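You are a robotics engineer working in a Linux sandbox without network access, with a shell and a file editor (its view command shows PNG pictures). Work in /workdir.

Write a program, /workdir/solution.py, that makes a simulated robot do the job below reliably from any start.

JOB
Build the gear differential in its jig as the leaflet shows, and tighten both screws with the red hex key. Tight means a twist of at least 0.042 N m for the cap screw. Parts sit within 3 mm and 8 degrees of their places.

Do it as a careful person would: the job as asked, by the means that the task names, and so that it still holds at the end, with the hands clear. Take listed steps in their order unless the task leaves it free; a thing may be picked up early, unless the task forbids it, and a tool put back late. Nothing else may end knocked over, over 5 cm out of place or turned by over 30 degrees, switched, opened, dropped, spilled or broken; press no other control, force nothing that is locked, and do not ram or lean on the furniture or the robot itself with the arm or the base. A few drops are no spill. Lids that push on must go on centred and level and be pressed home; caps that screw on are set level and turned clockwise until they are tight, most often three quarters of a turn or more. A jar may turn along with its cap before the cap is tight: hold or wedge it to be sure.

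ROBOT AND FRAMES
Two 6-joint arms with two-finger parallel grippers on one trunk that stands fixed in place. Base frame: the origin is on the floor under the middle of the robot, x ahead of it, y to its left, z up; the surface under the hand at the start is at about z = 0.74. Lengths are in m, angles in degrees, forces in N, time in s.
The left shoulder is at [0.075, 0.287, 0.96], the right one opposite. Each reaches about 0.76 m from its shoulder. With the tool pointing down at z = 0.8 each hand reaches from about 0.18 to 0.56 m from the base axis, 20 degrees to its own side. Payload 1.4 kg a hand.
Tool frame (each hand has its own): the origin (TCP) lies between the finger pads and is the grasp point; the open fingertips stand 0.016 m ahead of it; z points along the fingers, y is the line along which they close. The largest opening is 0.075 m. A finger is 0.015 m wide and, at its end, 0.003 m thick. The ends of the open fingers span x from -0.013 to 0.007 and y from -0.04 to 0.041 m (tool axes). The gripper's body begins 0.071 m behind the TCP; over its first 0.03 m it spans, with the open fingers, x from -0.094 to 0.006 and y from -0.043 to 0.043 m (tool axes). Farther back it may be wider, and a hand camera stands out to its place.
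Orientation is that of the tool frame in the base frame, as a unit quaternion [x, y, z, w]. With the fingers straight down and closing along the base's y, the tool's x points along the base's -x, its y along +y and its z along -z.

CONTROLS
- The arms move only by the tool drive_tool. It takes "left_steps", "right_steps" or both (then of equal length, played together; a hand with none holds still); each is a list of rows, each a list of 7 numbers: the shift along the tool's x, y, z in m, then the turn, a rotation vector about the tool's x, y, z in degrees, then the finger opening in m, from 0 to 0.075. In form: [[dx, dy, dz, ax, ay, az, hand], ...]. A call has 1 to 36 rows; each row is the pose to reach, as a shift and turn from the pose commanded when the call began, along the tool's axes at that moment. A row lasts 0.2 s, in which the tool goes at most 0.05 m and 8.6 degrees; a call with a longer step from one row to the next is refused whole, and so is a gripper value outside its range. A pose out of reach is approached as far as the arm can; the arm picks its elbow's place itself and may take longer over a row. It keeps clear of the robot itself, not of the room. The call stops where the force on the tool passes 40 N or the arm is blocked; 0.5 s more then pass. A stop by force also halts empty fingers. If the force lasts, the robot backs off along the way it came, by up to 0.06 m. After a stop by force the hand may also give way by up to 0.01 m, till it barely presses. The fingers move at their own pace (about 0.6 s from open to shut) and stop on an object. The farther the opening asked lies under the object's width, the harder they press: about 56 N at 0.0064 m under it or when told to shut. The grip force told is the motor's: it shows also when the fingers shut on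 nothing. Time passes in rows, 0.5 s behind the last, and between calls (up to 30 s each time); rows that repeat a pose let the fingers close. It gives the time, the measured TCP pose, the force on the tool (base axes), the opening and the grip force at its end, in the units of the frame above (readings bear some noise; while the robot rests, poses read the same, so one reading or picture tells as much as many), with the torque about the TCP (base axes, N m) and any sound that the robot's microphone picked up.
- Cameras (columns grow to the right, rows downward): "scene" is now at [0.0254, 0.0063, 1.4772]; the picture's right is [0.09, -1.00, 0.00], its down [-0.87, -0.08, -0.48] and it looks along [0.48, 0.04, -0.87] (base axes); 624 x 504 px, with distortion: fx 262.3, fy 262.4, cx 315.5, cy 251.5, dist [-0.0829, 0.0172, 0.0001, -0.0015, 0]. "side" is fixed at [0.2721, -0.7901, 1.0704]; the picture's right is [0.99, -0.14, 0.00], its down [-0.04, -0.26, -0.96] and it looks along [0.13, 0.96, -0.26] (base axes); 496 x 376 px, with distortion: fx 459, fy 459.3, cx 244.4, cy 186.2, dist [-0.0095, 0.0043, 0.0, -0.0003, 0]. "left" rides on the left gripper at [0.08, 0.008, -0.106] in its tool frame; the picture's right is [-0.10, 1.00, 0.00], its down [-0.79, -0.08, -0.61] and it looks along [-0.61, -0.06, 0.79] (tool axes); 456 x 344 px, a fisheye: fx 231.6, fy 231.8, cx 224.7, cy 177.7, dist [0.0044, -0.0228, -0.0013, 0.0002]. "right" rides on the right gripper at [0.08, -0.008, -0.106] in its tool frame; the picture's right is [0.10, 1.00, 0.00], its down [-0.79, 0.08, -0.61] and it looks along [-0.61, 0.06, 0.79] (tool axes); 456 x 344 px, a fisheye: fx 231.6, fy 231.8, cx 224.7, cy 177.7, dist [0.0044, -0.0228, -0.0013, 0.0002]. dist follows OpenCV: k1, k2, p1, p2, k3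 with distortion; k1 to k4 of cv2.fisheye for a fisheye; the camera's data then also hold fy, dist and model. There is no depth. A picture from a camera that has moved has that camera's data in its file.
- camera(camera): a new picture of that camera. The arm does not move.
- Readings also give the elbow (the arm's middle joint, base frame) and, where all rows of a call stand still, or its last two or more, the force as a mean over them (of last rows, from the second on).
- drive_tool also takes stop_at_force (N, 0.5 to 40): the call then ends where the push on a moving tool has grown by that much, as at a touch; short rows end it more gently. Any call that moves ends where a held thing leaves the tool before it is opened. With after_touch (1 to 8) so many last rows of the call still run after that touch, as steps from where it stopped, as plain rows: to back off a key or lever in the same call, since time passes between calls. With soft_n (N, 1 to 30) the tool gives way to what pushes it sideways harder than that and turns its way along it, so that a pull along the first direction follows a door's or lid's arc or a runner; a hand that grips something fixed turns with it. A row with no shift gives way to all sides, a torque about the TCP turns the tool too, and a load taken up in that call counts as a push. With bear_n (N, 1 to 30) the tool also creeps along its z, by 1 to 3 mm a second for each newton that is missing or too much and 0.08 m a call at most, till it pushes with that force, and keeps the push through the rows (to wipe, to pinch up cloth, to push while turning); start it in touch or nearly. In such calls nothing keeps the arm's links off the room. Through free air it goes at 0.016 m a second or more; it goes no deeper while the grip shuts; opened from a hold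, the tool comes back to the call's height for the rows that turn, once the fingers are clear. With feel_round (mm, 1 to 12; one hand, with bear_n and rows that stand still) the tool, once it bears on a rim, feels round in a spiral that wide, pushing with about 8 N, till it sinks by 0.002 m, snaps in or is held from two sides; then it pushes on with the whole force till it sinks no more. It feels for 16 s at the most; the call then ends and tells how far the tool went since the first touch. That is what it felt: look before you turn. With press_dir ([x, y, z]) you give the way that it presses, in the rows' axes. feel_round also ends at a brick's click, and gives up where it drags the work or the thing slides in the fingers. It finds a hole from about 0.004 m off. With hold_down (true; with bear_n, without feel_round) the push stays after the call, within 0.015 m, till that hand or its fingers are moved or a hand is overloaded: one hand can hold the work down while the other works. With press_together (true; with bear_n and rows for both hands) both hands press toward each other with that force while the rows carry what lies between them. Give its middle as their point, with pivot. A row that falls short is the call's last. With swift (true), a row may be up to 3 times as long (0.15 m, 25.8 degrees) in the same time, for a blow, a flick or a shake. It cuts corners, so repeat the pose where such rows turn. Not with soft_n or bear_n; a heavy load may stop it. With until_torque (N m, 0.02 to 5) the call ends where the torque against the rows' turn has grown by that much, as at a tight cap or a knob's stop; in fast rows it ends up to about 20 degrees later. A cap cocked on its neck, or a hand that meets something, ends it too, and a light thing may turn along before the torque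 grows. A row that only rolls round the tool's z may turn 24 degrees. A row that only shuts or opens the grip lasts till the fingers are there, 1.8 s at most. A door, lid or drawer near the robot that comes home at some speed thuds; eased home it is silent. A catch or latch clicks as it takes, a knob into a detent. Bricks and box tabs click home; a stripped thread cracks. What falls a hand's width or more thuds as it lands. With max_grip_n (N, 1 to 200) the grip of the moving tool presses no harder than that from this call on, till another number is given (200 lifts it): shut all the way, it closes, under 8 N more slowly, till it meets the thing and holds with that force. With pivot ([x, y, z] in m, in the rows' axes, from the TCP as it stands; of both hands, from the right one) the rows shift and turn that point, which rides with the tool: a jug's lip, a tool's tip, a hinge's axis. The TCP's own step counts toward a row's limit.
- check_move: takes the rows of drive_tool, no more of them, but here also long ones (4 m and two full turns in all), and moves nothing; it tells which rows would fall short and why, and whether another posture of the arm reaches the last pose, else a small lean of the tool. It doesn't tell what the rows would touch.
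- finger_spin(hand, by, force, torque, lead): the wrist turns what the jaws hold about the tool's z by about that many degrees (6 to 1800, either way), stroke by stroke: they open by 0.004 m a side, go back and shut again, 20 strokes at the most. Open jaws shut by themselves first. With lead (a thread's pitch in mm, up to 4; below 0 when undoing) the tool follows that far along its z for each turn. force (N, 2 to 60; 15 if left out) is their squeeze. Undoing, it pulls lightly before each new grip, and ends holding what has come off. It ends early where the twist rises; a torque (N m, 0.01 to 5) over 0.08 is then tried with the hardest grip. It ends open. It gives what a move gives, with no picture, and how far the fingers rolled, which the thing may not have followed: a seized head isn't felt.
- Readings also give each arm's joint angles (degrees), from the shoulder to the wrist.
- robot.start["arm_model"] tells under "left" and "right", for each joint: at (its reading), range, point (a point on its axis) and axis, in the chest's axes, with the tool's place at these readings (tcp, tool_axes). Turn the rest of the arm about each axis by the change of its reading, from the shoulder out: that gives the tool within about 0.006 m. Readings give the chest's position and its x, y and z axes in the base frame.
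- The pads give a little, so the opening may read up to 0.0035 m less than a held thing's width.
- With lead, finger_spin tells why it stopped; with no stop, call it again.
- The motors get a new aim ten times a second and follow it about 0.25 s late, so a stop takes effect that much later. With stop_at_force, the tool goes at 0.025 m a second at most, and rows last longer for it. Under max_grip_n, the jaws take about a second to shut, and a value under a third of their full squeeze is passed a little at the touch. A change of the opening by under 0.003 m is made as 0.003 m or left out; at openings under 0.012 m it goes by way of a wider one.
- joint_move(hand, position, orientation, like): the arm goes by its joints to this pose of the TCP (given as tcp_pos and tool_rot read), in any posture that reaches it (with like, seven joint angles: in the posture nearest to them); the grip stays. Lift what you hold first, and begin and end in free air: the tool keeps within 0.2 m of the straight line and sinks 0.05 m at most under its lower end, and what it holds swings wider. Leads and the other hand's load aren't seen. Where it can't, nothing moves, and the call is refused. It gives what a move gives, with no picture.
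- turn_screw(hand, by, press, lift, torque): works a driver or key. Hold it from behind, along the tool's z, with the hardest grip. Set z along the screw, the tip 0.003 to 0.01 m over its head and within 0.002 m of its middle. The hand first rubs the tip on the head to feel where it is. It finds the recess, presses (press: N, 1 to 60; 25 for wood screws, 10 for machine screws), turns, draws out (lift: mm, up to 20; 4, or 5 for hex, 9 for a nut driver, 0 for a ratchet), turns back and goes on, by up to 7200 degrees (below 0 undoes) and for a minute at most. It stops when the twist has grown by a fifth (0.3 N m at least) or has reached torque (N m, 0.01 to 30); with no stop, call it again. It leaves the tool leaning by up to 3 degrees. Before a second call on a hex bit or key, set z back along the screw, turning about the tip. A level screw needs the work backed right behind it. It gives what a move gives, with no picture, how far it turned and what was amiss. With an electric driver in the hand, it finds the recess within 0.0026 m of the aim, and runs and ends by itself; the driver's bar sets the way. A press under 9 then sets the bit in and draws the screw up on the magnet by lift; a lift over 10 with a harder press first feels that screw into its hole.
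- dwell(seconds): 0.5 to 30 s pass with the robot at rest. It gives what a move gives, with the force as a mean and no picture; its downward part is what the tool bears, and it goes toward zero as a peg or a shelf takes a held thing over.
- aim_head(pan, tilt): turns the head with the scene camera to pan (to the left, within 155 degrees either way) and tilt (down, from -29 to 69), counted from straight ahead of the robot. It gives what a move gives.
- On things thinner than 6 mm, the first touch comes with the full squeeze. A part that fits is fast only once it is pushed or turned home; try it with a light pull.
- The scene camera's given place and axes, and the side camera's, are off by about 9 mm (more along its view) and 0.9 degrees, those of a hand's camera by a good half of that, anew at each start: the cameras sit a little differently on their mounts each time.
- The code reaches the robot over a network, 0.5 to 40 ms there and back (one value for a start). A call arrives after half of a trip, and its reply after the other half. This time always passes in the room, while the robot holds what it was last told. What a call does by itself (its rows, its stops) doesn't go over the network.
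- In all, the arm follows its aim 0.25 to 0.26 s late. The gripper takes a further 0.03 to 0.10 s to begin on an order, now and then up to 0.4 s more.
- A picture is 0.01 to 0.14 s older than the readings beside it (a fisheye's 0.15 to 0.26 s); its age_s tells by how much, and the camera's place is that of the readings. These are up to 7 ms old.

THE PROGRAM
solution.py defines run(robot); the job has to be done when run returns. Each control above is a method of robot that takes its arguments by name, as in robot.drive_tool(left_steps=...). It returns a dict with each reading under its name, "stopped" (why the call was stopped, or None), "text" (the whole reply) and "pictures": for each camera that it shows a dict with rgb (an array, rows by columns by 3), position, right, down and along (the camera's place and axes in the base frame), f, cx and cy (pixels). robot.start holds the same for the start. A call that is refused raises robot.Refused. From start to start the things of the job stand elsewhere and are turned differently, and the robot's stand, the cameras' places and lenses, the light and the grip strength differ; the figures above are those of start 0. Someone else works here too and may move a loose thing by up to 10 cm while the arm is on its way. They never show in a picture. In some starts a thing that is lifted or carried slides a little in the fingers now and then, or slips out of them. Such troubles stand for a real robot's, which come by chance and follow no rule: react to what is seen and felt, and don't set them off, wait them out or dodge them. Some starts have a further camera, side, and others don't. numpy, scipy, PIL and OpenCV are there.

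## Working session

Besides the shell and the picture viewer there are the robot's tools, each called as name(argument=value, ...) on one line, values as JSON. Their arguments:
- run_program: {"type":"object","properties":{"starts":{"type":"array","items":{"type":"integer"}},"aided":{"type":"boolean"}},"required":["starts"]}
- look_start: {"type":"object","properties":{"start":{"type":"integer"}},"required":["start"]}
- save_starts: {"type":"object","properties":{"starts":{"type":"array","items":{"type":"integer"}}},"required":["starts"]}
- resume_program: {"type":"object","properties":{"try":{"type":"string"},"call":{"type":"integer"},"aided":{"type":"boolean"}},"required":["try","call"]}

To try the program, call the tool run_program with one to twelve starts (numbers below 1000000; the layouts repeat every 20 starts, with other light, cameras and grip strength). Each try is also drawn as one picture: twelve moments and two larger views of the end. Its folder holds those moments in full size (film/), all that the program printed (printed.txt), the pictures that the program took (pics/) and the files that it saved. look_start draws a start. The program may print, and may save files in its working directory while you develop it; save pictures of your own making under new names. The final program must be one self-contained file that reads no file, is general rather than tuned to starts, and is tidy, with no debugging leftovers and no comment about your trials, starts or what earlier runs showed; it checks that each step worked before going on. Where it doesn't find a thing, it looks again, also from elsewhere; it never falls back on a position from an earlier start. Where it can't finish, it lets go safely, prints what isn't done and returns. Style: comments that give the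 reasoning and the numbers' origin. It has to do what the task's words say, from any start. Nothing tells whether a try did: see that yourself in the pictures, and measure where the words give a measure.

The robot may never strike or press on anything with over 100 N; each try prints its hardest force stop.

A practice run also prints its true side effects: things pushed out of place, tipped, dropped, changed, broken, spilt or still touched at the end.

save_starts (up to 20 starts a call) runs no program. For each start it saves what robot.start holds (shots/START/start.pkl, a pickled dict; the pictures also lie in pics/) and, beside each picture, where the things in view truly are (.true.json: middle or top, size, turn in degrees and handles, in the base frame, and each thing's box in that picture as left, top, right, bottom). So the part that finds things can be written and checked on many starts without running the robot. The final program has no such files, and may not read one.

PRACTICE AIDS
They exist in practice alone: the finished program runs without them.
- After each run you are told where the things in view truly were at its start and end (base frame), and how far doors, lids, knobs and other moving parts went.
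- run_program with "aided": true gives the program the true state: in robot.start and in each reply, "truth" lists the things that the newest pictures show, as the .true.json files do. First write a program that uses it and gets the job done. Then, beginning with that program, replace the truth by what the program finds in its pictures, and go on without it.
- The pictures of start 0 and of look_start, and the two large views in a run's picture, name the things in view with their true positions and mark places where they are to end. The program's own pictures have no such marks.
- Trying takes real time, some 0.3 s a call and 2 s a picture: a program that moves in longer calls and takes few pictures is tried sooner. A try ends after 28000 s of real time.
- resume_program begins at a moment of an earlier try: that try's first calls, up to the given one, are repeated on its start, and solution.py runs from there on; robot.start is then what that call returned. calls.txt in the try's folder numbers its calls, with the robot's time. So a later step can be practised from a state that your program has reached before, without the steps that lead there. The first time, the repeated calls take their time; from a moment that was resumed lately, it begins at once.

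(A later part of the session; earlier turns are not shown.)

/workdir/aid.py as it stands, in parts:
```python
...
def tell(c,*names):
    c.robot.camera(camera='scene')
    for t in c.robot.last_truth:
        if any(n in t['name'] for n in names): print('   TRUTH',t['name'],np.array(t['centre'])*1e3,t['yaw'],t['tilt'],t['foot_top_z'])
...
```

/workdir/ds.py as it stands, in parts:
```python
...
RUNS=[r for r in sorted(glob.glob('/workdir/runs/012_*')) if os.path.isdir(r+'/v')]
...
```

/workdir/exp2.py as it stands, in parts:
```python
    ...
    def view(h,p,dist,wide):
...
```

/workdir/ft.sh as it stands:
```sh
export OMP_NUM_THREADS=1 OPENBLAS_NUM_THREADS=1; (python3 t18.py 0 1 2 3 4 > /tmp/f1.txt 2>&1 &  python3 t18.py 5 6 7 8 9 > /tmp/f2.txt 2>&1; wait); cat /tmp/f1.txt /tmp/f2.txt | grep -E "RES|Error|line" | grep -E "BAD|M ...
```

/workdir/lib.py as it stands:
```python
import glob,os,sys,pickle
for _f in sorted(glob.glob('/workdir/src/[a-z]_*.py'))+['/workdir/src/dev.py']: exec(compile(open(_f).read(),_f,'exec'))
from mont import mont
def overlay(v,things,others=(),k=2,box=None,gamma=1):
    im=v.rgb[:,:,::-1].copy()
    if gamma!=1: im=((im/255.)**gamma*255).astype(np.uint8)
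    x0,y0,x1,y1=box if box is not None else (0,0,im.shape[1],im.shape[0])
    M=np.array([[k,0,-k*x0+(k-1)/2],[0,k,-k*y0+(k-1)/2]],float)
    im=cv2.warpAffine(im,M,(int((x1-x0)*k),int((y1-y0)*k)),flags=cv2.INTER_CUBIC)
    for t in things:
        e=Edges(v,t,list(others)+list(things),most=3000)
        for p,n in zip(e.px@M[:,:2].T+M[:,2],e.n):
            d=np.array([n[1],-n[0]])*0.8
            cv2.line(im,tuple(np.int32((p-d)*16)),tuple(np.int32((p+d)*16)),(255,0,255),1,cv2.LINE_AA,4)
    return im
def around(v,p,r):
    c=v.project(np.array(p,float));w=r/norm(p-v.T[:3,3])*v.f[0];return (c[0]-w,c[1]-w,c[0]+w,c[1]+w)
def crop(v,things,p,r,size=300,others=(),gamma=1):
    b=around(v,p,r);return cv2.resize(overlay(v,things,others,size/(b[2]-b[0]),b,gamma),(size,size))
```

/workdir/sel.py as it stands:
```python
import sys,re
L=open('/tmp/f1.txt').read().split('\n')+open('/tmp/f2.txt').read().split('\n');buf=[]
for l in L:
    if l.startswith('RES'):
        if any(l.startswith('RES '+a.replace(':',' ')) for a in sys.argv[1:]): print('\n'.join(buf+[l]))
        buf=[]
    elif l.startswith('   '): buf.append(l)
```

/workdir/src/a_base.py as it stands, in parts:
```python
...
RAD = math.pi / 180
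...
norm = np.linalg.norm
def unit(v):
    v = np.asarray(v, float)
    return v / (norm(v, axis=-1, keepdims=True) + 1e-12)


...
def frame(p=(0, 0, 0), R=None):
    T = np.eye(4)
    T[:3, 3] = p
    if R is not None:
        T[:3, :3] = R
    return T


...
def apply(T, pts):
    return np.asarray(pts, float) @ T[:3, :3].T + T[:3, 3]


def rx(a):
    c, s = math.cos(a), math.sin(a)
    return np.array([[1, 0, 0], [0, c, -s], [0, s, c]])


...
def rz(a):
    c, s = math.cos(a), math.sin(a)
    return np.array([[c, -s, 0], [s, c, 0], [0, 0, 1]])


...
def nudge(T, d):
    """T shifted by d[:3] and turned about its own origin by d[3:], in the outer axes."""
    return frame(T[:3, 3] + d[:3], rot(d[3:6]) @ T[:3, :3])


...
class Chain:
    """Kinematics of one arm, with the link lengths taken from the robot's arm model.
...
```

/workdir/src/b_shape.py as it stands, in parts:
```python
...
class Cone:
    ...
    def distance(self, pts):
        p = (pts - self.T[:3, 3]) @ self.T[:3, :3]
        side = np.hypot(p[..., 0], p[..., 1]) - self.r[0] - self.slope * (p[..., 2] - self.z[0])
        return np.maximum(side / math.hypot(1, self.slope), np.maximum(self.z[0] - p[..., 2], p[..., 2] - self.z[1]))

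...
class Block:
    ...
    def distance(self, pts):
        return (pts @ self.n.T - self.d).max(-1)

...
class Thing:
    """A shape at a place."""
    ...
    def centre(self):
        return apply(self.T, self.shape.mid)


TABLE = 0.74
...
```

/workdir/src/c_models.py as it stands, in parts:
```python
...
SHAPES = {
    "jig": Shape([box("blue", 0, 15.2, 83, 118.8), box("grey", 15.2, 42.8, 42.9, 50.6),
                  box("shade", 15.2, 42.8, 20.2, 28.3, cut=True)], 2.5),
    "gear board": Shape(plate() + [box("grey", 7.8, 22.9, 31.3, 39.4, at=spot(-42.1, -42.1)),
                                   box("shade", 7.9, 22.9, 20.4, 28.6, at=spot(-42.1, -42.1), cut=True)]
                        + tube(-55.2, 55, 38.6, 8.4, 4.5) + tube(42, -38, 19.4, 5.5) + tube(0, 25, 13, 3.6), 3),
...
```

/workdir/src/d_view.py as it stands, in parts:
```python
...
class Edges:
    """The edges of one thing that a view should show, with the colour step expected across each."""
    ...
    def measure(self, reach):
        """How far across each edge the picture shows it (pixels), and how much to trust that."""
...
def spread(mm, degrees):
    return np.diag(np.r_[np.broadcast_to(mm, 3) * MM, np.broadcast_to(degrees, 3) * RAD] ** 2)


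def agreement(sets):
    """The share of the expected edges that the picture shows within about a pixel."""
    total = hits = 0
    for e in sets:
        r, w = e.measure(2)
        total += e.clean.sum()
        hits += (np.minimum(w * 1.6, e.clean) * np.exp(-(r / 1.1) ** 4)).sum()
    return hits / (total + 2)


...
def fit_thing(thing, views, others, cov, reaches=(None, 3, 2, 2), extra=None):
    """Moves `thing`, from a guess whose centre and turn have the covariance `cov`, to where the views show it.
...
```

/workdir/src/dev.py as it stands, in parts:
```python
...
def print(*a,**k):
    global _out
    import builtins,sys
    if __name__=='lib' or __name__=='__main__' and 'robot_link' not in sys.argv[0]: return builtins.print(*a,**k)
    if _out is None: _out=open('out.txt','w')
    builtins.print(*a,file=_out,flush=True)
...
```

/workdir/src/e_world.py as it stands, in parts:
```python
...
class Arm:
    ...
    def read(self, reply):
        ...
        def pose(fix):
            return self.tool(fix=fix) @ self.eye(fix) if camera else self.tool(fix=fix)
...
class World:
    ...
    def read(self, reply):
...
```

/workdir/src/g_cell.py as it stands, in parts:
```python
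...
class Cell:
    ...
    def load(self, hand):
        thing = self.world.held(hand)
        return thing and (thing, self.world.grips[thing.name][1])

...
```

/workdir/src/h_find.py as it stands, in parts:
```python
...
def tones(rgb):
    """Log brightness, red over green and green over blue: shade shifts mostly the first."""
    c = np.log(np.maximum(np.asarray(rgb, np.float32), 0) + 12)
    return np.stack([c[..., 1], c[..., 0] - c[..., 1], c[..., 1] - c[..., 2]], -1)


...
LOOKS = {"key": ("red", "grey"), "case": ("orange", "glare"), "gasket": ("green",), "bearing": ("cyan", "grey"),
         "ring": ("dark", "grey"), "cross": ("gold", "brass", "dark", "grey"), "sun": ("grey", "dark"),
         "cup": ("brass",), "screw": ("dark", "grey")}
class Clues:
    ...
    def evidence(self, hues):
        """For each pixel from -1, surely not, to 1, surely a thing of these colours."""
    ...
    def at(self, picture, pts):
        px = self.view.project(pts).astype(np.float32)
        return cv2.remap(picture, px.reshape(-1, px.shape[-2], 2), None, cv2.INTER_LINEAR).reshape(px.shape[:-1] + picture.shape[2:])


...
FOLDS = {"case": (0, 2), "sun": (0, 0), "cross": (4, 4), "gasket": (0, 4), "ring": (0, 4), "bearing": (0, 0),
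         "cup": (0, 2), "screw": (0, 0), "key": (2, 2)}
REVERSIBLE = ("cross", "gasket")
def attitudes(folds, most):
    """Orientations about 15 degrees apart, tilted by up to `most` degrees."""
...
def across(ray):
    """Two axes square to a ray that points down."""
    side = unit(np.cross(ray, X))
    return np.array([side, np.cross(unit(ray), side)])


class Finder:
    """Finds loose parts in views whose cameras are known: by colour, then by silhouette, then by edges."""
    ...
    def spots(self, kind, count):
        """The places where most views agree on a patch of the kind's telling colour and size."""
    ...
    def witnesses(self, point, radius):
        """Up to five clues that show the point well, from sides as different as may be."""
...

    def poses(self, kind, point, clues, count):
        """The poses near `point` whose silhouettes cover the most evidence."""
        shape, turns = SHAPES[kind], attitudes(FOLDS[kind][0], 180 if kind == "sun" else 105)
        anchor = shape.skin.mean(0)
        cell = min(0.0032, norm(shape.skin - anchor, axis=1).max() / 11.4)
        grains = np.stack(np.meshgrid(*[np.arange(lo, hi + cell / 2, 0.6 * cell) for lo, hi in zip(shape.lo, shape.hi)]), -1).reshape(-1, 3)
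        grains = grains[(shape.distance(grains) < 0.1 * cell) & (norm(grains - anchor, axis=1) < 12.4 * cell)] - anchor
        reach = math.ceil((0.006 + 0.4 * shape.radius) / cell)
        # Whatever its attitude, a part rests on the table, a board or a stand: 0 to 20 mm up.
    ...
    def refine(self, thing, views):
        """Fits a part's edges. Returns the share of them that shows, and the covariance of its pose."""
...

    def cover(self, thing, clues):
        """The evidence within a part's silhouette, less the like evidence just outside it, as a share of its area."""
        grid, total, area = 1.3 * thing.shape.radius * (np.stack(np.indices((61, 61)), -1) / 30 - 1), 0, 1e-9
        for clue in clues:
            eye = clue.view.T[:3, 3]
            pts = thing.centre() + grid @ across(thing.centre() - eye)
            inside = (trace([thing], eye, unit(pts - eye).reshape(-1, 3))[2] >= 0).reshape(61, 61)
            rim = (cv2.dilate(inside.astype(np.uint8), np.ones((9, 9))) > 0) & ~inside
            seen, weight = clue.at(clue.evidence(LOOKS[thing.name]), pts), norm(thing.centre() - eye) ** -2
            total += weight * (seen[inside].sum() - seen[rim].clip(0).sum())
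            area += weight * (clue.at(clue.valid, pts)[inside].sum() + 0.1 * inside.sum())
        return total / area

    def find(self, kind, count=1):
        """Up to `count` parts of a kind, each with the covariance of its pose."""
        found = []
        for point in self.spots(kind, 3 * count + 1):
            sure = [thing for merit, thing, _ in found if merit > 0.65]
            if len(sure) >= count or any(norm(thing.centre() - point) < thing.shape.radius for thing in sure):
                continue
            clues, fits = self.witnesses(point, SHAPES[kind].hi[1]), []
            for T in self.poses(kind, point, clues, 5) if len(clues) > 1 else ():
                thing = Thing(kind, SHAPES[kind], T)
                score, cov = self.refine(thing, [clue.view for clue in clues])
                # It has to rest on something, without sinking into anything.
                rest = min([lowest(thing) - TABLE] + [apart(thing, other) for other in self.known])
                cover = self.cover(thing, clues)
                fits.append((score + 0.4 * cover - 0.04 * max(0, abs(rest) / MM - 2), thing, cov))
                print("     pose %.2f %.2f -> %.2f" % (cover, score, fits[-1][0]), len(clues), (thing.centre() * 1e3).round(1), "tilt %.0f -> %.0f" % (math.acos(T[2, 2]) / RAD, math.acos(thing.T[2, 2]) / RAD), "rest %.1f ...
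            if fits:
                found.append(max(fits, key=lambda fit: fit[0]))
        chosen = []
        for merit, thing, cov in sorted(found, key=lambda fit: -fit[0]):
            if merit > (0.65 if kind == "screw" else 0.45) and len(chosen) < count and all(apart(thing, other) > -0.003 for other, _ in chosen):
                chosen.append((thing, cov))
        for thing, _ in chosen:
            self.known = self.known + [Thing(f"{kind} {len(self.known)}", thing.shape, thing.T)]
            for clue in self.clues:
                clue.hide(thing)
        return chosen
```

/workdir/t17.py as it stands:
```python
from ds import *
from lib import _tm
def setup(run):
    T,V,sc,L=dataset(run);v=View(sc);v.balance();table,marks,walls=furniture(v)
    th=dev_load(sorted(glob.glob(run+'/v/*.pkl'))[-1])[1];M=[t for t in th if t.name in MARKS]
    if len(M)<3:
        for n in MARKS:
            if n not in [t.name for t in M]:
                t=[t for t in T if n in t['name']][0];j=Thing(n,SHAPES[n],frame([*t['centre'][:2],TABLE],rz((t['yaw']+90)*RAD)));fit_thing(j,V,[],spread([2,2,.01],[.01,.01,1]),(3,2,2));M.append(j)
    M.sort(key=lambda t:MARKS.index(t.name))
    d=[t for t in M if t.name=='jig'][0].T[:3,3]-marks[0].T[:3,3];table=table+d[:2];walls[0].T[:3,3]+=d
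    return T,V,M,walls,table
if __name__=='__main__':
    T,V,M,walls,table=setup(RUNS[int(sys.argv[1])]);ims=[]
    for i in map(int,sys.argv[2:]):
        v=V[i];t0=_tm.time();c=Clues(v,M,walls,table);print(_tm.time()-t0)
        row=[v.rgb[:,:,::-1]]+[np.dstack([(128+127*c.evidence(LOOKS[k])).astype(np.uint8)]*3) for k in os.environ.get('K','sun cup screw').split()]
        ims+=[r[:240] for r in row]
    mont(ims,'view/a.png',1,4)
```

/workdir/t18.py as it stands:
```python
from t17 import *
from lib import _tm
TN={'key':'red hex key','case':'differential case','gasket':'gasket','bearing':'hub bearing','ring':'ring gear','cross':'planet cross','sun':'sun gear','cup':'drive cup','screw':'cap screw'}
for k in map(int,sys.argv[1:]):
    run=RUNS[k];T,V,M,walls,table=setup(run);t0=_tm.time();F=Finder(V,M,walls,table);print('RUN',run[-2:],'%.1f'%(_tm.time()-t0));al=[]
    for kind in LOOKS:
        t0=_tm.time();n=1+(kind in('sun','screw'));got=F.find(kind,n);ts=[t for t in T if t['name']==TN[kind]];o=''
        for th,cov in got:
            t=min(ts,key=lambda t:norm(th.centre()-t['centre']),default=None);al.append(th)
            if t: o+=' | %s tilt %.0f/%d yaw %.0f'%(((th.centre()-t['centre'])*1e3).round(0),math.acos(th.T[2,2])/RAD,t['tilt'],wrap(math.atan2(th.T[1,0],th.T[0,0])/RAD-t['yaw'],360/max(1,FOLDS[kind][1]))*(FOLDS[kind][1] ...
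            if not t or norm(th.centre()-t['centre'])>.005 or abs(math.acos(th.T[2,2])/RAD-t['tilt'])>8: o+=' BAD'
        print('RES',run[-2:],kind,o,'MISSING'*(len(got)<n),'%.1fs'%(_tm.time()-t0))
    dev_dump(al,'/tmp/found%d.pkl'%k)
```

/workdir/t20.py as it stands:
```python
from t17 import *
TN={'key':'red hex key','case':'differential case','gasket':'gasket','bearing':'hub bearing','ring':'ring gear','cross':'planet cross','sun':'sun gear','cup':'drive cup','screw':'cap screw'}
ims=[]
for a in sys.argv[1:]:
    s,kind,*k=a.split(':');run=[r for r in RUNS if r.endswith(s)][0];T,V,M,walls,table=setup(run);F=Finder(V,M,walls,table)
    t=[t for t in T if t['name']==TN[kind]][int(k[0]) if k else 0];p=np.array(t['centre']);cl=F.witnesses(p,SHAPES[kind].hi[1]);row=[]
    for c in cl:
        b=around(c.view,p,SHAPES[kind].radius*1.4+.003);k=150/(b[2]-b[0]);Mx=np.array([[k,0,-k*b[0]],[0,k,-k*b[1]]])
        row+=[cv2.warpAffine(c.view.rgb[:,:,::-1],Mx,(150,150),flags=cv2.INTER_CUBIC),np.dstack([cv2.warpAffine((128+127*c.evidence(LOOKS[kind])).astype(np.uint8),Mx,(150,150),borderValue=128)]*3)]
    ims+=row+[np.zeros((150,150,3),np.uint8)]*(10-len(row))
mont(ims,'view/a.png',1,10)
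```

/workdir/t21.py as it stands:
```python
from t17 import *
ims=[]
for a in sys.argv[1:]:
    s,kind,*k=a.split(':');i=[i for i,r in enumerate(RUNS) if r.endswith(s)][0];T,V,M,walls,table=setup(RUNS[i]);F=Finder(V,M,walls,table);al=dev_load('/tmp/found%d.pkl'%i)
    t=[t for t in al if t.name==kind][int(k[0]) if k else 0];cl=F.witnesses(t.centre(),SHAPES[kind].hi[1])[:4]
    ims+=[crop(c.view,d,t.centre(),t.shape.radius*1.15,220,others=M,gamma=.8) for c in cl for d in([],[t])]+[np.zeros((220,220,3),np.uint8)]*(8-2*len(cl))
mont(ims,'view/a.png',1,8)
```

View /workdir/view/a.png

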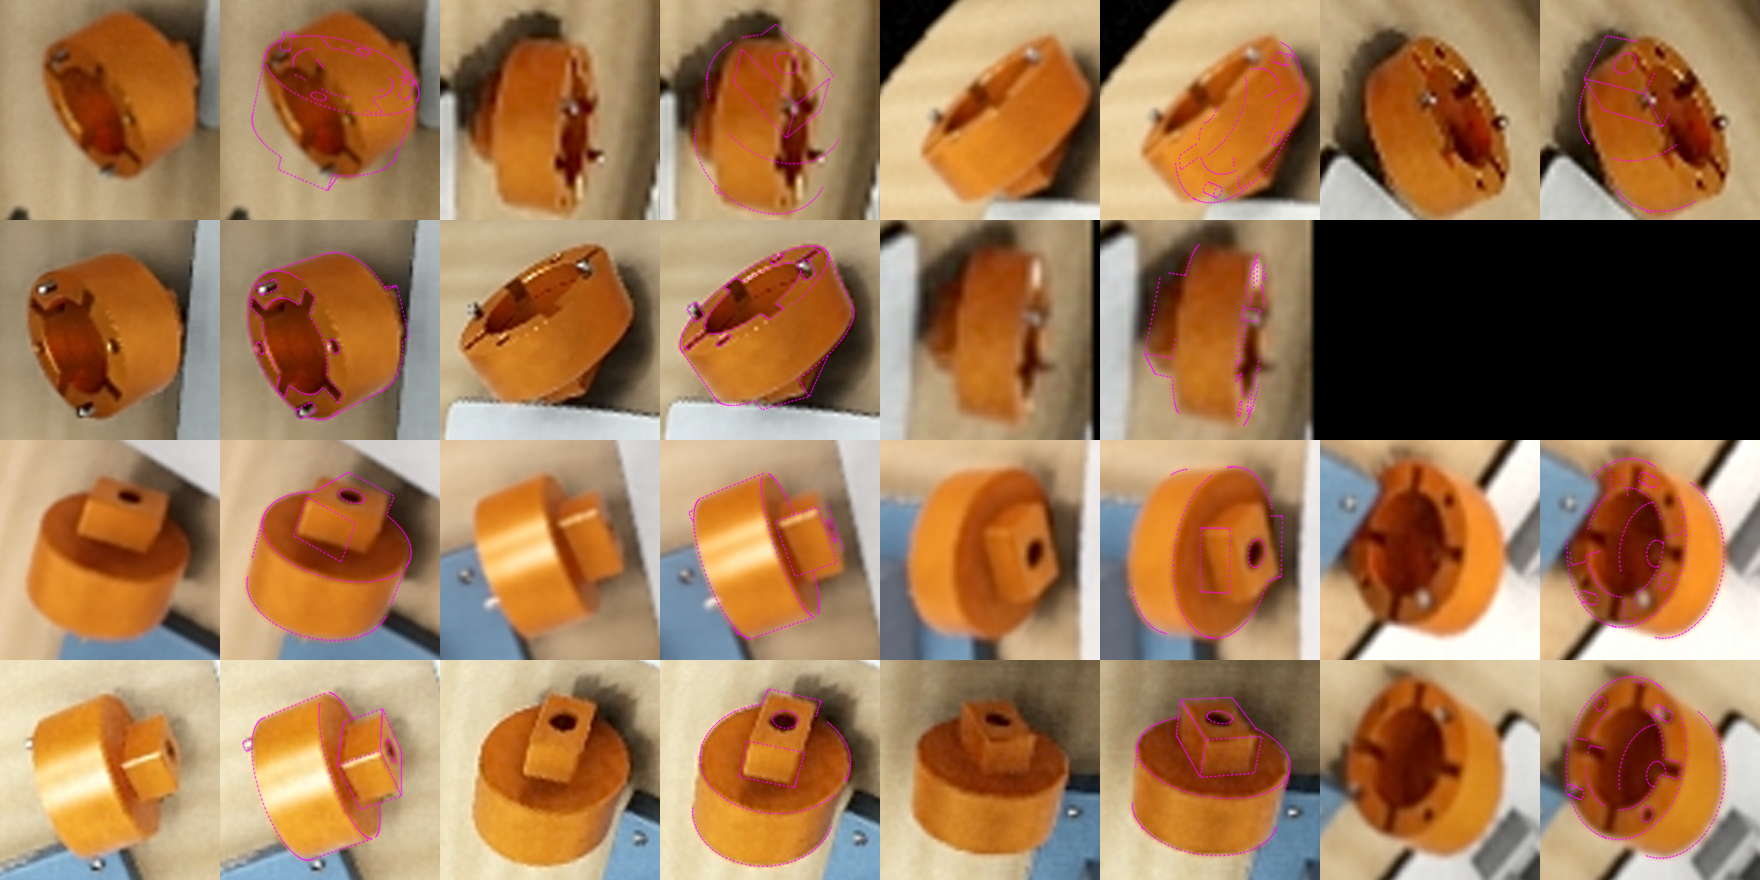

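```bash
cd /workdir && cat > t22.py <<'E'
from t17 import *
T,V,M,walls,table=setup(RUNS[9]);F=Finder(V,M,walls,table)
t=[t for t in T if 'case' in t['name']][0];print(t)
for p in F.spots('case',1)+[np.array(t['centre'])]:
    cl=F.witnesses(p,.027);print([(c.view.T[:3,3]-p).round(2) for c in cl])
    for P in F.poses('case',p,cl,12):
        th=Thing('case',SHAPES['case'],P);c0=F.cover(th,cl);s=F.refine(th,[c.view for c in cl])[0]
        print(P[:3,2].round(2),(apply(P,th.shape.mid)*1e3).round(0),'%.2f'%c0,'->',th.T[:3,2].round(2),(th.centre()*1e3).round(0),'%.2f %.2f'%(F.cover(th,cl),s))
for v in V: print(agreement([Edges(v,m,M) for m in M]).round(2),end=' ')
E
python3 t22.py
```

```text
marks [(array([361.3,  22.1]), np.float64(-0.2)), (array([362.1, 233.9]), np.float64(-0.2)), (array([ 360.2, -186.2]), np.float64(-0.1))]
{'name': 'differential case', 'centre': [0.239, 0.16, 0.764], 'size': [0.054, 0.054, 0.044], 'yaw': -159.0, 'tilt': 45, 'foot_top_z': [0.729, 0.799]}
   spot case [237. 160. 772.] 0.74
[array([0.02, 0.08, 0.2 ]), array([ 0.14, -0.38,  0.18]), array([0.01, 0.19, 0.2 ]), array([0.05, 0.02, 0.23]), array([ 0.05, -0.3 ,  0.24])]
[0. 0. 1.] [237. 160. 762.] 0.73 -> [-0.11 -0.    0.99] [238. 161. 758.] 0.72 0.23
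[-0.   -0.5   0.87] [237. 161. 764.] 0.74 -> [ 0.06 -0.5   0.86] [238. 159. 760.] 0.71 0.25
[-0.07  0.96  0.26] [237. 155. 768.] 0.70 -> [-0.01  0.95  0.3 ] [238. 156. 761.] 0.75 0.24
[0.13 0.22 0.97] [237. 159. 765.] 0.70 -> [0.13 0.27 0.95] [235. 158. 763.] 0.68 0.16
[0.71 0.   0.71] [235. 160. 765.] 0.72 -> [ 0.71 -0.01  0.71] [235. 161. 765.] 0.71 0.23
[-0.71 -0.71  0.  ] [239. 162. 767.] 0.72 -> [-0.72 -0.69  0.07] [240. 163. 764.] 0.73 0.24
[-0.26  0.    0.97] [238. 160. 765.] 0.71 -> [-0.35 -0.01  0.94] [237. 158. 761.] 0.73 0.21
[-0.43  0.75  0.5 ] [238. 156. 767.] 0.69 -> [-0.47  0.71  0.52] [238. 155. 761.] 0.74 0.24
[-0.43 -0.56  0.71] [238. 161. 767.] 0.71 -> [-0.47 -0.52  0.72] [238. 158. 765.] 0.70 0.25
[0.07 0.7  0.71] [237. 156. 764.] 0.72 -> [0.01 0.82 0.57] [239. 154. 759.] 0.71 0.23
[0.44 0.86 0.26] [236. 155. 768.] 0.66 -> [0.38 0.92 0.1 ] [236. 154. 767.] 0.65 0.23
[-0.7  -0.13  0.71] [241. 160. 766.] 0.73 -> [-0.66 -0.25  0.71] [239. 160. 763.] 0.80 0.58
[array([0.02, 0.08, 0.21]), array([ 0.14, -0.38,  0.19]), array([0.01, 0.19, 0.21]), array([ 0.05, -0.3 ,  0.25]), array([0.05, 0.02, 0.24])]
[0. 0. 1.] [236. 160. 762.] 0.72 -> [-0.12  0.08  0.99] [238. 159. 759.] 0.74 0.22
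[-0.   -0.5   0.87] [236. 161. 764.] 0.73 -> [ 0.04 -0.54  0.84] [238. 160. 760.] 0.72 0.25
[0.71 0.   0.71] [235. 160. 765.] 0.72 -> [ 0.69 -0.08  0.72] [235. 160. 765.] 0.72 0.23
[-0.26  0.    0.97] [237. 157. 765.] 0.67 -> [-0.34 -0.07  0.94] [237. 158. 761.] 0.72 0.19
[-0.19  0.68  0.71] [237. 156. 765.] 0.70 -> [-0.16  0.69  0.71] [238. 156. 762.] 0.74 0.26
[0.13 0.22 0.97] [236. 159. 765.] 0.69 -> [0.08 0.19 0.98] [235. 158. 765.] 0.65 0.17
[0.2  0.95 0.26] [236. 158. 768.] 0.69 -> [0.25 0.94 0.24] [236. 156. 766.] 0.70 0.21
[-0.63  0.59  0.5 ] [240. 159. 767.] 0.71 -> [-0.58  0.65  0.48] [239. 155. 761.] 0.75 0.25
[-0.43 -0.56  0.71] [237. 161. 767.] 0.70 -> [-0.48 -0.5   0.72] [238. 159. 765.] 0.70 0.24
[-0.71 -0.71  0.  ] [238. 159. 767.] 0.66 -> [-0.71 -0.71  0.01] [239. 161. 764.] 0.75 0.23
[0.54 0.68 0.5 ] [235. 158. 767.] 0.68 -> [0.56 0.59 0.58] [235. 159. 764.] 0.68 0.18
[-0.7  -0.13  0.71] [241. 160. 766.] 0.75 -> [-0.66 -0.25  0.71] [239. 160. 763.] 0.80 0.58
0.82 0.81 Traceback (most recent call last):
  File "/workdir/t22.py", line 9, in <module>
    for v in V: print(agreement([Edges(v,m,M) for m in M]).round(2),end=' ')
                      ~~~~~~~~~^^^^^^^^^^^^^^^^^^^^^^^^^^^
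  File "/workdir/src/d_view.py", line 171, in agreement
    r, w = e.measure(2)
           ~~~~~~~~~^^^
  File "/workdir/src/d_view.py", line 116, in measure
    line = self.view.sample(self.px[:, None] + s[:, None] * self.n[:, None])
  File "/workdir/src/d_view.py", line 69, in sample
    return cv2.remap(self.smooth(blur), grid, None, cv2.INTER_CUBIC if blur < 1 else cv2.INTER_LINEAR,
           ~~~~~~~~~^^^^^^^^^^^^^^^^^^^^^^^^^^^^^^^^^^^^^^^^^^^^^^^^^^^^^^^^^^^^^^^^^^^^^^^^^^^^^^^^^^
                     borderMode=cv2.BORDER_REPLICATE).reshape(px.shape[:-1] + (3,))
                     ^^^^^^^^^^^^^^^^^^^^^^^^^^^^^^^^
cv2.error: OpenCV(4.12.0) /io/opencv/modules/imgproc/src/imgwarp.cpp:1703: error: (-215:Assertion failed) !_map1.empty() in function 'remap'
```

```bash
cd /workdir && python3 - <<'E'
s=open('src/h_find.py').read()
i=s.index('    def poses(');j=s.index('    def cover(')
s=s[:i]+'''    def poses(self, kind, point, clues):
        """Poses near `point`, the best first, by how well their silhouettes and dark patches match the clues."""
        shape, turns = SHAPES[kind], attitudes(FOLDS[kind][0], 180 if kind == "sun" else 105)
        anchor = shape.skin.mean(0)
        cell = min(0.0032, norm(shape.skin - anchor, axis=1).max() / 11.4)
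        grains = np.stack(np.meshgrid(*[np.arange(lo, hi + cell / 2, 0.6 * cell) for lo, hi in zip(shape.lo, shape.hi)]), -1).reshape(-1, 3)
        grains = grains[(np.abs(shape.distance(grains) + 0.5 * cell) < 0.6 * cell) & (norm(grains - anchor, axis=1) < 12.4 * cell)]
        light, grains = tones(shape.colour)[np.abs([p.distance(grains) for p in shape.pieces]).argmin(0), 0], grains - anchor
        reach = math.ceil((0.006 + 0.4 * shape.radius) / cell)
        # Whatever its attitude, a part rests on the table, a board or a stand: 0 to 20 mm up.
        shifts = np.stack(np.meshgrid(*[np.arange(-reach, reach + 1) * cell] * 2, np.arange(0, 0.0201, 0.002)), -1).reshape(-1, 3)
        rests = np.c_[np.tile(point[:2], (len(turns), 1)), TABLE - (turns[:, 2] @ (shape.skin - anchor).T).min(1)]
        total, area = 0, 0
        for clue in clues:
            eye = clue.view.T[:3, 3]
            ray, axes, span = unit(point - eye), across(point - eye), 3 * reach + 12
            pts = point + cell * (np.stack(np.indices((2 * span + 1,) * 2), -1) - span) @ axes
            seen, bright = clue.at(clue.evidence(LOOKS[kind]), pts), clue.at(clue.tones[..., 0].copy(), pts)
            bright = seen.clip(0) * (bright - (bright * seen.clip(0)).sum() / (seen.clip(0).sum() + 1e-6)).clip(-1, 1)
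            windows = np.lib.stride_tricks.sliding_window_view(np.dstack([seen, bright]), (25, 25), (0, 1)).reshape(-1, 1250)
            masks = np.zeros((len(turns), 2, 625), np.float32)
            for mask, R in zip(masks, turns):
                order = np.argsort(-grains @ (ray @ R))
                cells = np.rint(grains[order] @ (axes @ R / cell).T + 12).astype(int) @ [25, 1]
                mask[0, cells], mask[1, cells] = 1, light[order]
                mask[1] -= mask[0] * mask[1].sum() / mask[0].sum()
            places = (rests - eye)[:, None].astype(np.float32) + shifts.astype(np.float32)
            where = np.rint(places @ axes.T * (norm(point - eye) / cell / (places @ ray))[..., None] + 3 * reach).clip(0, 6 * reach)
            weight, match = norm(point - eye) ** -2, masks.reshape(-1, 1250) @ windows.T
            total = total + weight * np.take_along_axis(match, where.astype(int) @ [6 * reach + 1, 1], 1)
            area = area + weight * masks[:, 0].sum(1).mean()
        best = total.max(1) / area
        best += 0.25 - max(0.1, best.max())
        while best.max() > 0:
            # Most parts stand upright, so that is tried first.
            i = (best + (turns[:, 2, 2] > 0.999) * (best > 0)).argmax()
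            yield frame(rests[i] + shifts[total[i].argmax()], turns[i]) @ frame(-anchor)
            ways = turns[:, :, 2] @ turns[i][:, 2]
            best[(np.abs(ways) if kind in REVERSIBLE else ways) > (0.98 if turns[i, 2, 2] > 0.999 else 0.93)] = 0

    def refine(self, thing, views):
        """Fits a part's edges. Returns the share of them that shows, and the covariance of its pose."""
        rough, true = FOLDS[thing.name]
        fit_thing(thing, views, self.known, spread(2, 6), (3, 3, 2))
        if true and not rough:
            spins = [thing.at(thing.T @ frame(R=rz(a * RAD))) for a in range(0, 360 // true, 9)]
            scores = np.array([agreement([Edges(view, t, self.known, 200) for view in views]) for t in spins])
            peaks = np.argsort(-scores * (scores >= np.maximum(np.roll(scores, 1), np.roll(scores, -1))))[:3]
            thing.T = max((spins[i] for i in peaks), key=lambda t: fit_thing(t, views, self.known, spread(2, 5), (3, 2))[0]).T
        score, cov = fit_thing(thing, views, self.known, spread(2, 5), (2, 2))
        # A part that stands level is known better than pictures can tell.
        slant = np.cross(thing.T[:3, 2], Z) * np.sign(thing.T[2, 2])
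        if norm(slant) < 8 * RAD:
            level = thing.at(nudge(thing.T @ frame(thing.shape.mid), np.r_[0, 0, 0, slant]) @ frame(-thing.shape.mid))
            fit = fit_thing(level, views, self.known, spread(2, [0.3, 0.3, 3]), (2, 2))
            if fit[0] > score - 0.02 - 0.06 * (1 - norm(slant) / (8 * RAD)):
                thing.T, (score, cov) = level.T, fit
        if thing.name in REVERSIBLE and thing.T[2, 2] < 0:
            thing.T = thing.T @ frame(2 * thing.shape.mid, rx(math.pi))
        return score, cov

'''+s[j:]
s=s.replace('''            for T in self.poses(kind, point, clues, 5) if len(clues) > 1 else ():
''','''            for T in itertools.islice(self.poses(kind, point, clues), 8) if len(clues) > 1 else ():
                if len(fits) >= 4 and max(fit[0] for fit in fits) > 0.65:
                    break
''')
s=s.replace('''                print("     pose''','''                print("     pose''')
open('src/h_find.py','w').write(s)
s=open('src/d_view.py').read()
s=s.replace('''    for e in sets:
        r, w = e.measure(2)
        total''','''    for e in (e for e in sets if len(e.px)):
        r, w = e.measure(2)
        total''')
open('src/d_view.py','w').write(s)
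E
time bash ft.sh; cat /tmp/f1.txt /tmp/f2.txt | grep RES | grep -E " (case|cup) " | cut -c5-;python3 sel.py 37:case 35:case 32:cup 31:sun
```

```text
RES 22 cup  | [-0.  0. -1.] tilt 98/88 yaw 22 BAD  2.9s
RES 29 sun  | [-0. -0. -0.] tilt 0/0 yaw -0 | [ -47. -110.   -7.] tilt 163/180 yaw 0 BAD  2.8s
22 case  | [ 0.  0. -1.] tilt 0/0 yaw 0  5.0s
22 cup  | [-0.  0. -1.] tilt 98/88 yaw 22 BAD  2.9s
23 case  | [ 0.  0. -0.] tilt 1/2 yaw 0  7.5s
23 cup  | [ 1. -0.  0.] tilt 0/0 yaw -90  4.2s
24 case  | [ 0. -0.  0.] tilt 87/87 yaw 2  5.9s
24 cup  | [ 1.  0. -1.] tilt 87/90 yaw 15  6.0s
26 case  | [ 0. -0. -0.] tilt 86/87 yaw -0  4.7s
26 cup  | [ 1. -1. -0.] tilt 94/90 yaw -1  4.3s
27 case  | [ 0. -0. -1.] tilt 45/45 yaw -0  3.2s
27 cup  | [ 0. -0. -1.] tilt 0/0 yaw 90  6.5s
29 case  | [-1. -0. -1.] tilt 0/0 yaw 0  7.8s
29 cup  | [ 0. -0. -1.] tilt 0/0 yaw 90  4.5s
31 case  | [ 0. -0. -1.] tilt 0/0 yaw 1  7.1s
31 cup  | [1. 0. 0.] tilt 87/90 yaw 3  3.8s
32 case  | [ 0. -1.  0.] tilt 1/2 yaw -0  5.0s
32 cup  | [ 1. -1. -0.] tilt 0/0 yaw 17  2.6s
35 case  | [ 2. -1.  0.] tilt 89/87 yaw 0  1.9s
35 cup  | [-0. -0. -0.] tilt 0/0 yaw -87  3.0s
37 case  | [ 0. -0. -1.] tilt 45/45 yaw 1  4.4s
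37 cup  | [ 0. -1. -0.] tilt 0/0 yaw 87  6.1s
   spot sun [312. 280. 768.] 0.45
   spot sun [414. 235. 755.] 0.26
   spot sun [ 339. -218.  746.] 0.17
   spot sun [324. 211. 746.] 0.16
   spot sun [384. 232. 784.] 0.13
   spot sun [303. 304. 746.] 0.1
   spot sun [303. 256. 784.] 0.08
     pose 0.62 0.58 -> 0.82 2 [310.9 279.3 757.2] tilt 0 -> 0 rest -1.8
     pose 0.62 0.58 -> 0.83 2 [310.9 279.3 757.3] tilt 15 -> 0 rest -1.7
     pose 0.58 0.40 -> 0.30 2 [304.9 275.6 780.7] tilt 150 -> 151 rest 10.3
     pose 0.60 0.53 -> 0.76 2 [315.4 283.9 758.7] tilt 30 -> 35 rest 1.4
     pose -0.12 0.25 -> 0.18 5 [402.6 233.9 764.4] tilt 0 -> 18 rest -2.4
     pose 0.12 0.42 -> 0.36 5 [403.2 227.9 753.2] tilt 90 -> 108 rest -4.8
     pose 0.11 0.84 -> 0.89 5 [410.6 235.1 765.6] tilt 180 -> 180 rest -1.2
     pose 0.13 0.53 -> 0.37 5 [405.7 231.4 753.4] tilt 120 -> 132 rest -7.1
RES 31 sun  | [ 1.  0. -1.] tilt 180/180 yaw -0 | [-0.  0. -2.] tilt 0/0 yaw -0  2.6s
   spot cup [459. 238. 746.] 0.43
   spot cup [ 510. -317.  751.] 0.16
   spot cup [ 393. -407.  751.] 0.14
   spot cup [441. 238. 767.] 0.14
     pose 0.53 0.62 -> 0.84 5 [459.8 238.4 749.3] tilt 0 -> 0 rest -1.7
     pose 0.49 0.66 -> 0.86 5 [459.9 238.1 750.7] tilt 15 -> 0 rest -0.4
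     pose 0.53 0.64 -> 0.85 5 [459.8 238.1 749.8] tilt 15 -> 0 rest -1.2
     pose 0.46 0.57 -> 0.72 5 [460.  240.4 749.4] tilt 15 -> 10 rest -2.8
RES 32 cup  | [ 1. -1. -0.] tilt 0/0 yaw 17  2.6s
   spot case [210. 217. 772.] 0.52
   spot case [201. 181. 764.] 0.36
   spot case [237. 190. 755.] 0.11
   spot case [189. 250. 755.] 0.04
     pose 0.64 0.23 -> 0.43 2 [210.8 201.6 758.6] tilt 0 -> 0 rest -3.4
     pose 0.79 0.48 -> 0.79 2 [215.9 201.5 766.3] tilt 90 -> 89 rest -0.8
     pose 0.78 0.32 -> 0.63 2 [213.9 201.6 765.8] tilt 60 -> 62 rest -1.5
     pose 0.64 0.26 -> 0.49 2 [210.1 201.6 765.5] tilt 75 -> 78 rest -2.5
RES 35 case  | [ 2. -1.  0.] tilt 89/87 yaw 0  1.9s
   spot case [237. 160. 772.] 0.74
   spot case [246. 124. 746.] 0.23
   spot case [246. 196. 780.] 0.23
   spot case [210. 133. 746.] 0.06
     pose 0.72 0.21 -> 0.36 5 [238.2 160.3 756.6] tilt 0 -> 0 rest -5.4
     pose 0.72 0.25 -> 0.34 5 [238.5 159.4 759.4] tilt 30 -> 32 rest -7.0
     pose 0.80 0.58 -> 0.89 5 [239.2 159.6 763.3] tilt 30 -> 45 rest -2.1
     pose 0.80 0.58 -> 0.90 5 [239.2 159.6 763.3] tilt 45 -> 45 rest -2.0
RES 37 case  | [ 0. -0. -1.] tilt 45/45 yaw 1  4.4s
real	3m35.991s
user	6m33.744s
sys	0m15.293s
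```

```bash
cd /workdir && python3 sel.py 29:sun; python3 t20.py 29:sun:1 29:sun:0 22:cup >/dev/null; cat /tmp/f1.txt /tmp/f2.txt | python3 -c "
import sys,re
best=[]
for l in sys.stdin:
    if 'pose' in l: best.append(float(l.split('->')[1].split()[0]))
    if l.startswith('RES'): print(l.split()[2],max(best),end=' | ' if l.split()[2]!='screw' else '\n');best=[]
"
```

```text
   spot sun [471. 256. 746.] 0.69
   spot sun [429. 457. 776.] 0.62
   spot sun [519. 367. 755.] 0.33
   spot sun [429. 484. 746.] 0.29
   spot sun [429. -83. 755.] 0.27
   spot sun [432. 262. 755.] 0.27
   spot sun [495. 355. 784.] 0.18
     pose 0.24 0.32 -> 0.32 2 [466.  264.3 760.9] tilt 0 -> 0 rest -4.6
     pose 0.05 0.56 -> 0.51 2 [462.7 251.8 759.5] tilt 150 -> 150 rest -3.9
     pose 0.28 0.52 -> 0.56 2 [461.7 251.  757.4] tilt 135 -> 133 rest -3.7
     pose 0.18 0.47 -> 0.44 2 [462.7 247.6 753.2] tilt 90 -> 81 rest -4.7
     pose 0.08 0.54 -> 0.47 2 [462.1 247.1 750.6] tilt 75 -> 75 rest -4.5
     pose 0.42 0.43 -> 0.47 2 [463.4 264.1 758.2] tilt 135 -> 137 rest -5.0
     pose 0.22 0.69 -> 0.70 2 [467.5 252.8 760. ] tilt 165 -> 163 rest -3.9
     pose 0.64 0.71 -> 0.97 4 [428.7 458.5 758.8] tilt 0 -> 0 rest -0.2
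     pose 0.64 0.71 -> 0.97 4 [428.7 458.5 758.9] tilt 15 -> 0 rest -0.2
     pose 0.64 0.71 -> 0.97 4 [428.7 458.5 758.8] tilt 15 -> 0 rest -0.2
     pose 0.57 0.36 -> -0.20 4 [425.6 455.2 782.3] tilt 150 -> 159 rest 21.8
RES 29 sun  | [-0. -0. -0.] tilt 0/0 yaw -0 | [ -47. -110.   -7.] tilt 163/180 yaw 0 BAD  2.8s
key 0.92 | case 0.79 | gasket 1.08 | bearing 1.0 | ring 1.1 | cross 0.92 | sun 0.92 | cup 0.71 | screw 1.18
key 0.92 | case 0.88 | gasket 1.06 | bearing 0.96 | ring 1.17 | cross 0.87 | sun 0.89 | cup 1.09 | screw 1.04
key 0.89 | case 0.94 | gasket 1.05 | bearing 0.94 | ring 1.08 | cross 0.93 | sun 1.03 | cup 0.74 | screw 1.08
key 0.75 | case 0.93 | gasket 1.04 | bearing 0.9 | ring 1.09 | cross 0.88 | sun 1.02 | cup 0.66 | screw 1.14
key 0.83 | case 0.99 | gasket 1.1 | bearing 0.99 | ring 1.14 | cross 0.88 | sun 1.07 | cup 0.85 | screw 1.05
key 0.8 | case 0.97 | gasket 1.1 | bearing 0.91 | ring 1.17 | cross 0.77 | sun 0.97 | cup 0.85 | screw 1.17
key 0.87 | case 1.0 | gasket 1.13 | bearing 0.97 | ring 1.2 | cross 0.92 | sun 0.89 | cup 0.68 | screw 1.06
key 0.88 | case 0.84 | gasket 1.11 | bearing 0.89 | ring 0.97 | cross 0.69 | sun 0.79 | cup 0.86 | screw 1.1
key 0.7 | case 0.79 | gasket 1.08 | bearing 0.94 | ring 1.07 | cross 0.72 | sun 0.86 | cup 0.95 | screw 0.98
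key 0.82 | case 0.9 | gasket 1.09 | bearing 1.0 | ring 1.1 | cross 0.75 | sun 0.98 | cup 0.67 | screw 1.02
```

View /workdir/view/a.png

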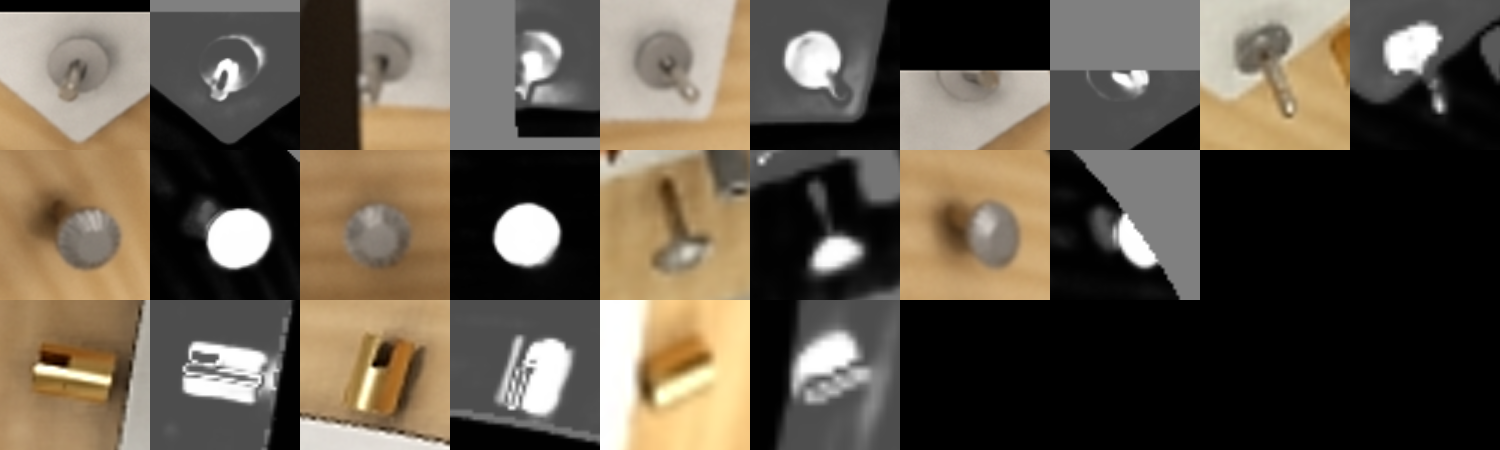

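```bash
cd /workdir
cat exp5.py exp7.py exp9.py t9.py | cut -c1-260; python3 -c "
from lib import *
import pickle
d=pickle.load(open('shots/0/start.pkl','rb'));c=Chain(d,'right');print(c.lo/RAD,c.hi/RAD,c.l,c.tip,c.crank/RAD)"
```

```text
def run(robot):
    robot=Rec(robot);c=dev_resume(robot,'010_start1','case');c.firm.append('case')
    case=c.things['case'];case.T=c.things['jig'].T@frame([0,0,.0285],rz(90*RAD));c.world.put(case,spread([.2,.2,.4],[.1,.1,.5]));c.look(c.left)
    C=lambda z:case.T@frame([0,0,z*MM])
    c.travel(c.left,pointing([.33,.33,.95]));refresh(c,'upper sun');refresh(c,'lower sun')
    hand,seat=c.take('lower sun',seats_of(lifted(C(-10.3),.024),24),[c.left]);thing=c.things['lower sun'];seat=lifted(seat,-.024)
    goal=hover(c,hand,thing,seat,.0298+.003);c.seat=seat;dev_mark(c,'sun hover')
    for z in(.028,.025):
        hand.slide(goal(z),0.003);at(c,hand,thing,seat,(1,2))
    release(c,hand,thing,seat,.036,'sun')
    refresh(c,'cross');refresh(c,'upper sun')
    hand,seat=c.take('cross',seats_of(lifted(C(31.5),.007)@frame(R=rz(45*RAD)),4),[c.left]);thing=c.things['cross'];seat=lifted(seat,-.007)
    goal=hover(c,hand,thing,seat,.0088+.003);c.seat=seat;dev_mark(c,'cross hover')
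    for z in(.006,):
        hand.slide(goal(z),0.003);at(c,hand,thing,seat,(1,2))
    release(c,hand,thing,seat,.036,'cross')
    refresh(c,'upper sun')
    hand,seat=c.take('upper sun',seats_of(C(73.3)@frame(R=rx(math.pi)),24),[c.left]);thing=c.things['upper sun']
    goal=hover(c,hand,thing,seat,.006,point=.038);c.seat=seat;dev_mark(c,'upper hover')
    for z in(.001,):
        hand.slide(goal(z),0.003);at(c,hand,thing,seat,(1,2))
    release(c,hand,thing,seat,.02,'sun')
def run(robot):
    robot=Rec(robot);c=dev_resume(robot,'013_start1','upper sun');case=c.things['case']
    C=lambda z:case.T@frame([0,0,z*MM])
    c.park(c.left);refresh(c,'gasket')
    hand,seat=c.take('gasket',seats_of(C(38.3),4),[c.right]);thing=c.things['gasket']
    goal=hover(c,hand,thing,seat,.0057+.003);c.seat=seat;dev_mark(c,'gasket hover')
    for z in(.005,.002):
        hand.slide(goal(z),0.003);at(c,hand,thing,seat,(1,2))
    release(c,hand,thing,seat,.066,'gasket')
    refresh(c,'ring')
    hand,seat=c.take('ring',seats_of(C(39.8),4),[c.right]);thing=c.things['ring']
    c.travel(hand,goal_of(c,thing,seat)(.06));c.look(hand,thing);hand.slide(goal_of(c,thing,seat)(.038));dev_mark(c,'ring high')
    goal=goal_of(c,thing,seat)
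    for i in range(2):
        c.look(hand,thing);hand.settle(goal(.036),apply(seat,.036*Z),np.array((.3,.3,1.5,1,1,.7))/SC)
    at(c,hand,thing,seat,tag='HOVER');dev_mark(c,'ring hover')
    for z in(.028,.018,.008):
        hand.slide(goal(z),0.003);at(c,hand,thing,seat,(1,2))
    for i in range(2):
        c.look(hand,thing);hand.settle(goal(.007),apply(seat,.007*Z),np.array((.5,.5,1.5,1,1,.5))/SC,4)
    dev_mark(c,'ring low')
    for z in(.003,-.001):
        hand.slide(goal(z),0.003);at(c,hand,thing,seat,(1,2))
    release(c,hand,thing,seat,.03,'ring')
def run(robot):
    robot=Rec(robot);c=dev_resume(robot,'017_start1','felt');case=c.things['case']
    hand=c.right;thing=c.things['first screw'];seat=c.seat
    hand.grip(.012);T=hand.tool();c.world.put(thing,spread(1,1));screws(robot)
    hand.slide(lifted(T,.006),.004);hand.resync()
    hand.settle(lifted(T,.0025),T[:3,3],np.array((.5,.5,.5,2,2,2))/SC)
    for i in range(3):
        r=hand.call('finger_spin',hand='right',by=360,lead=.7,force=8);print(r['text'].split('\n')[-3:])
        print('   POS',(gap(hand.tool(),T)*SC).round(1),hand.q/RAD,hand.opening);screws(robot)
        dev_mark(c,'spun%d'%i)
from lib import *
from tr import truth
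st=pickle.load(open('shots/1/start.pkl','rb'));A={h:Arm(st,h) for h in('left','right')}
done=set()
for s in range(20):
    T=truth(s);j=[t for t in T if 'jig' in t['name']];k=[t for t in T if 'key' in t['name']]
    if not j: print(s,'no jig');continue
    j=j[0]['centre']
    out=[]
    for lean in(0,10,15,20,25,30,35,40,45):
        g=Hold(86,13.2,24,200).frame(0,lean);w=[]
        for dy in(-.0225,.0225):
            ok=[all(A['right'].joints_for(frame([j[0],j[1]+dy,z],rz(a*RAD))@g,4*RAD) is not None for z in(.815,.83)) for a in range(-180,540,5)]
            w.append(max([len(list(v))*5-5 for k_,v in itertools.groupby(ok) if k_]+[0]))
        out.append(min(w))
    print(s,j[:2],k and k[0]['centre'][:2],out)
[-148.  -88.    2.  -88.  -88. -118.] [173. 118. 175.  88.  88. 118.] [0.02  0.264 0.252 0.074] [ 0.044 -0.     0.166] 13.766925226006487
```

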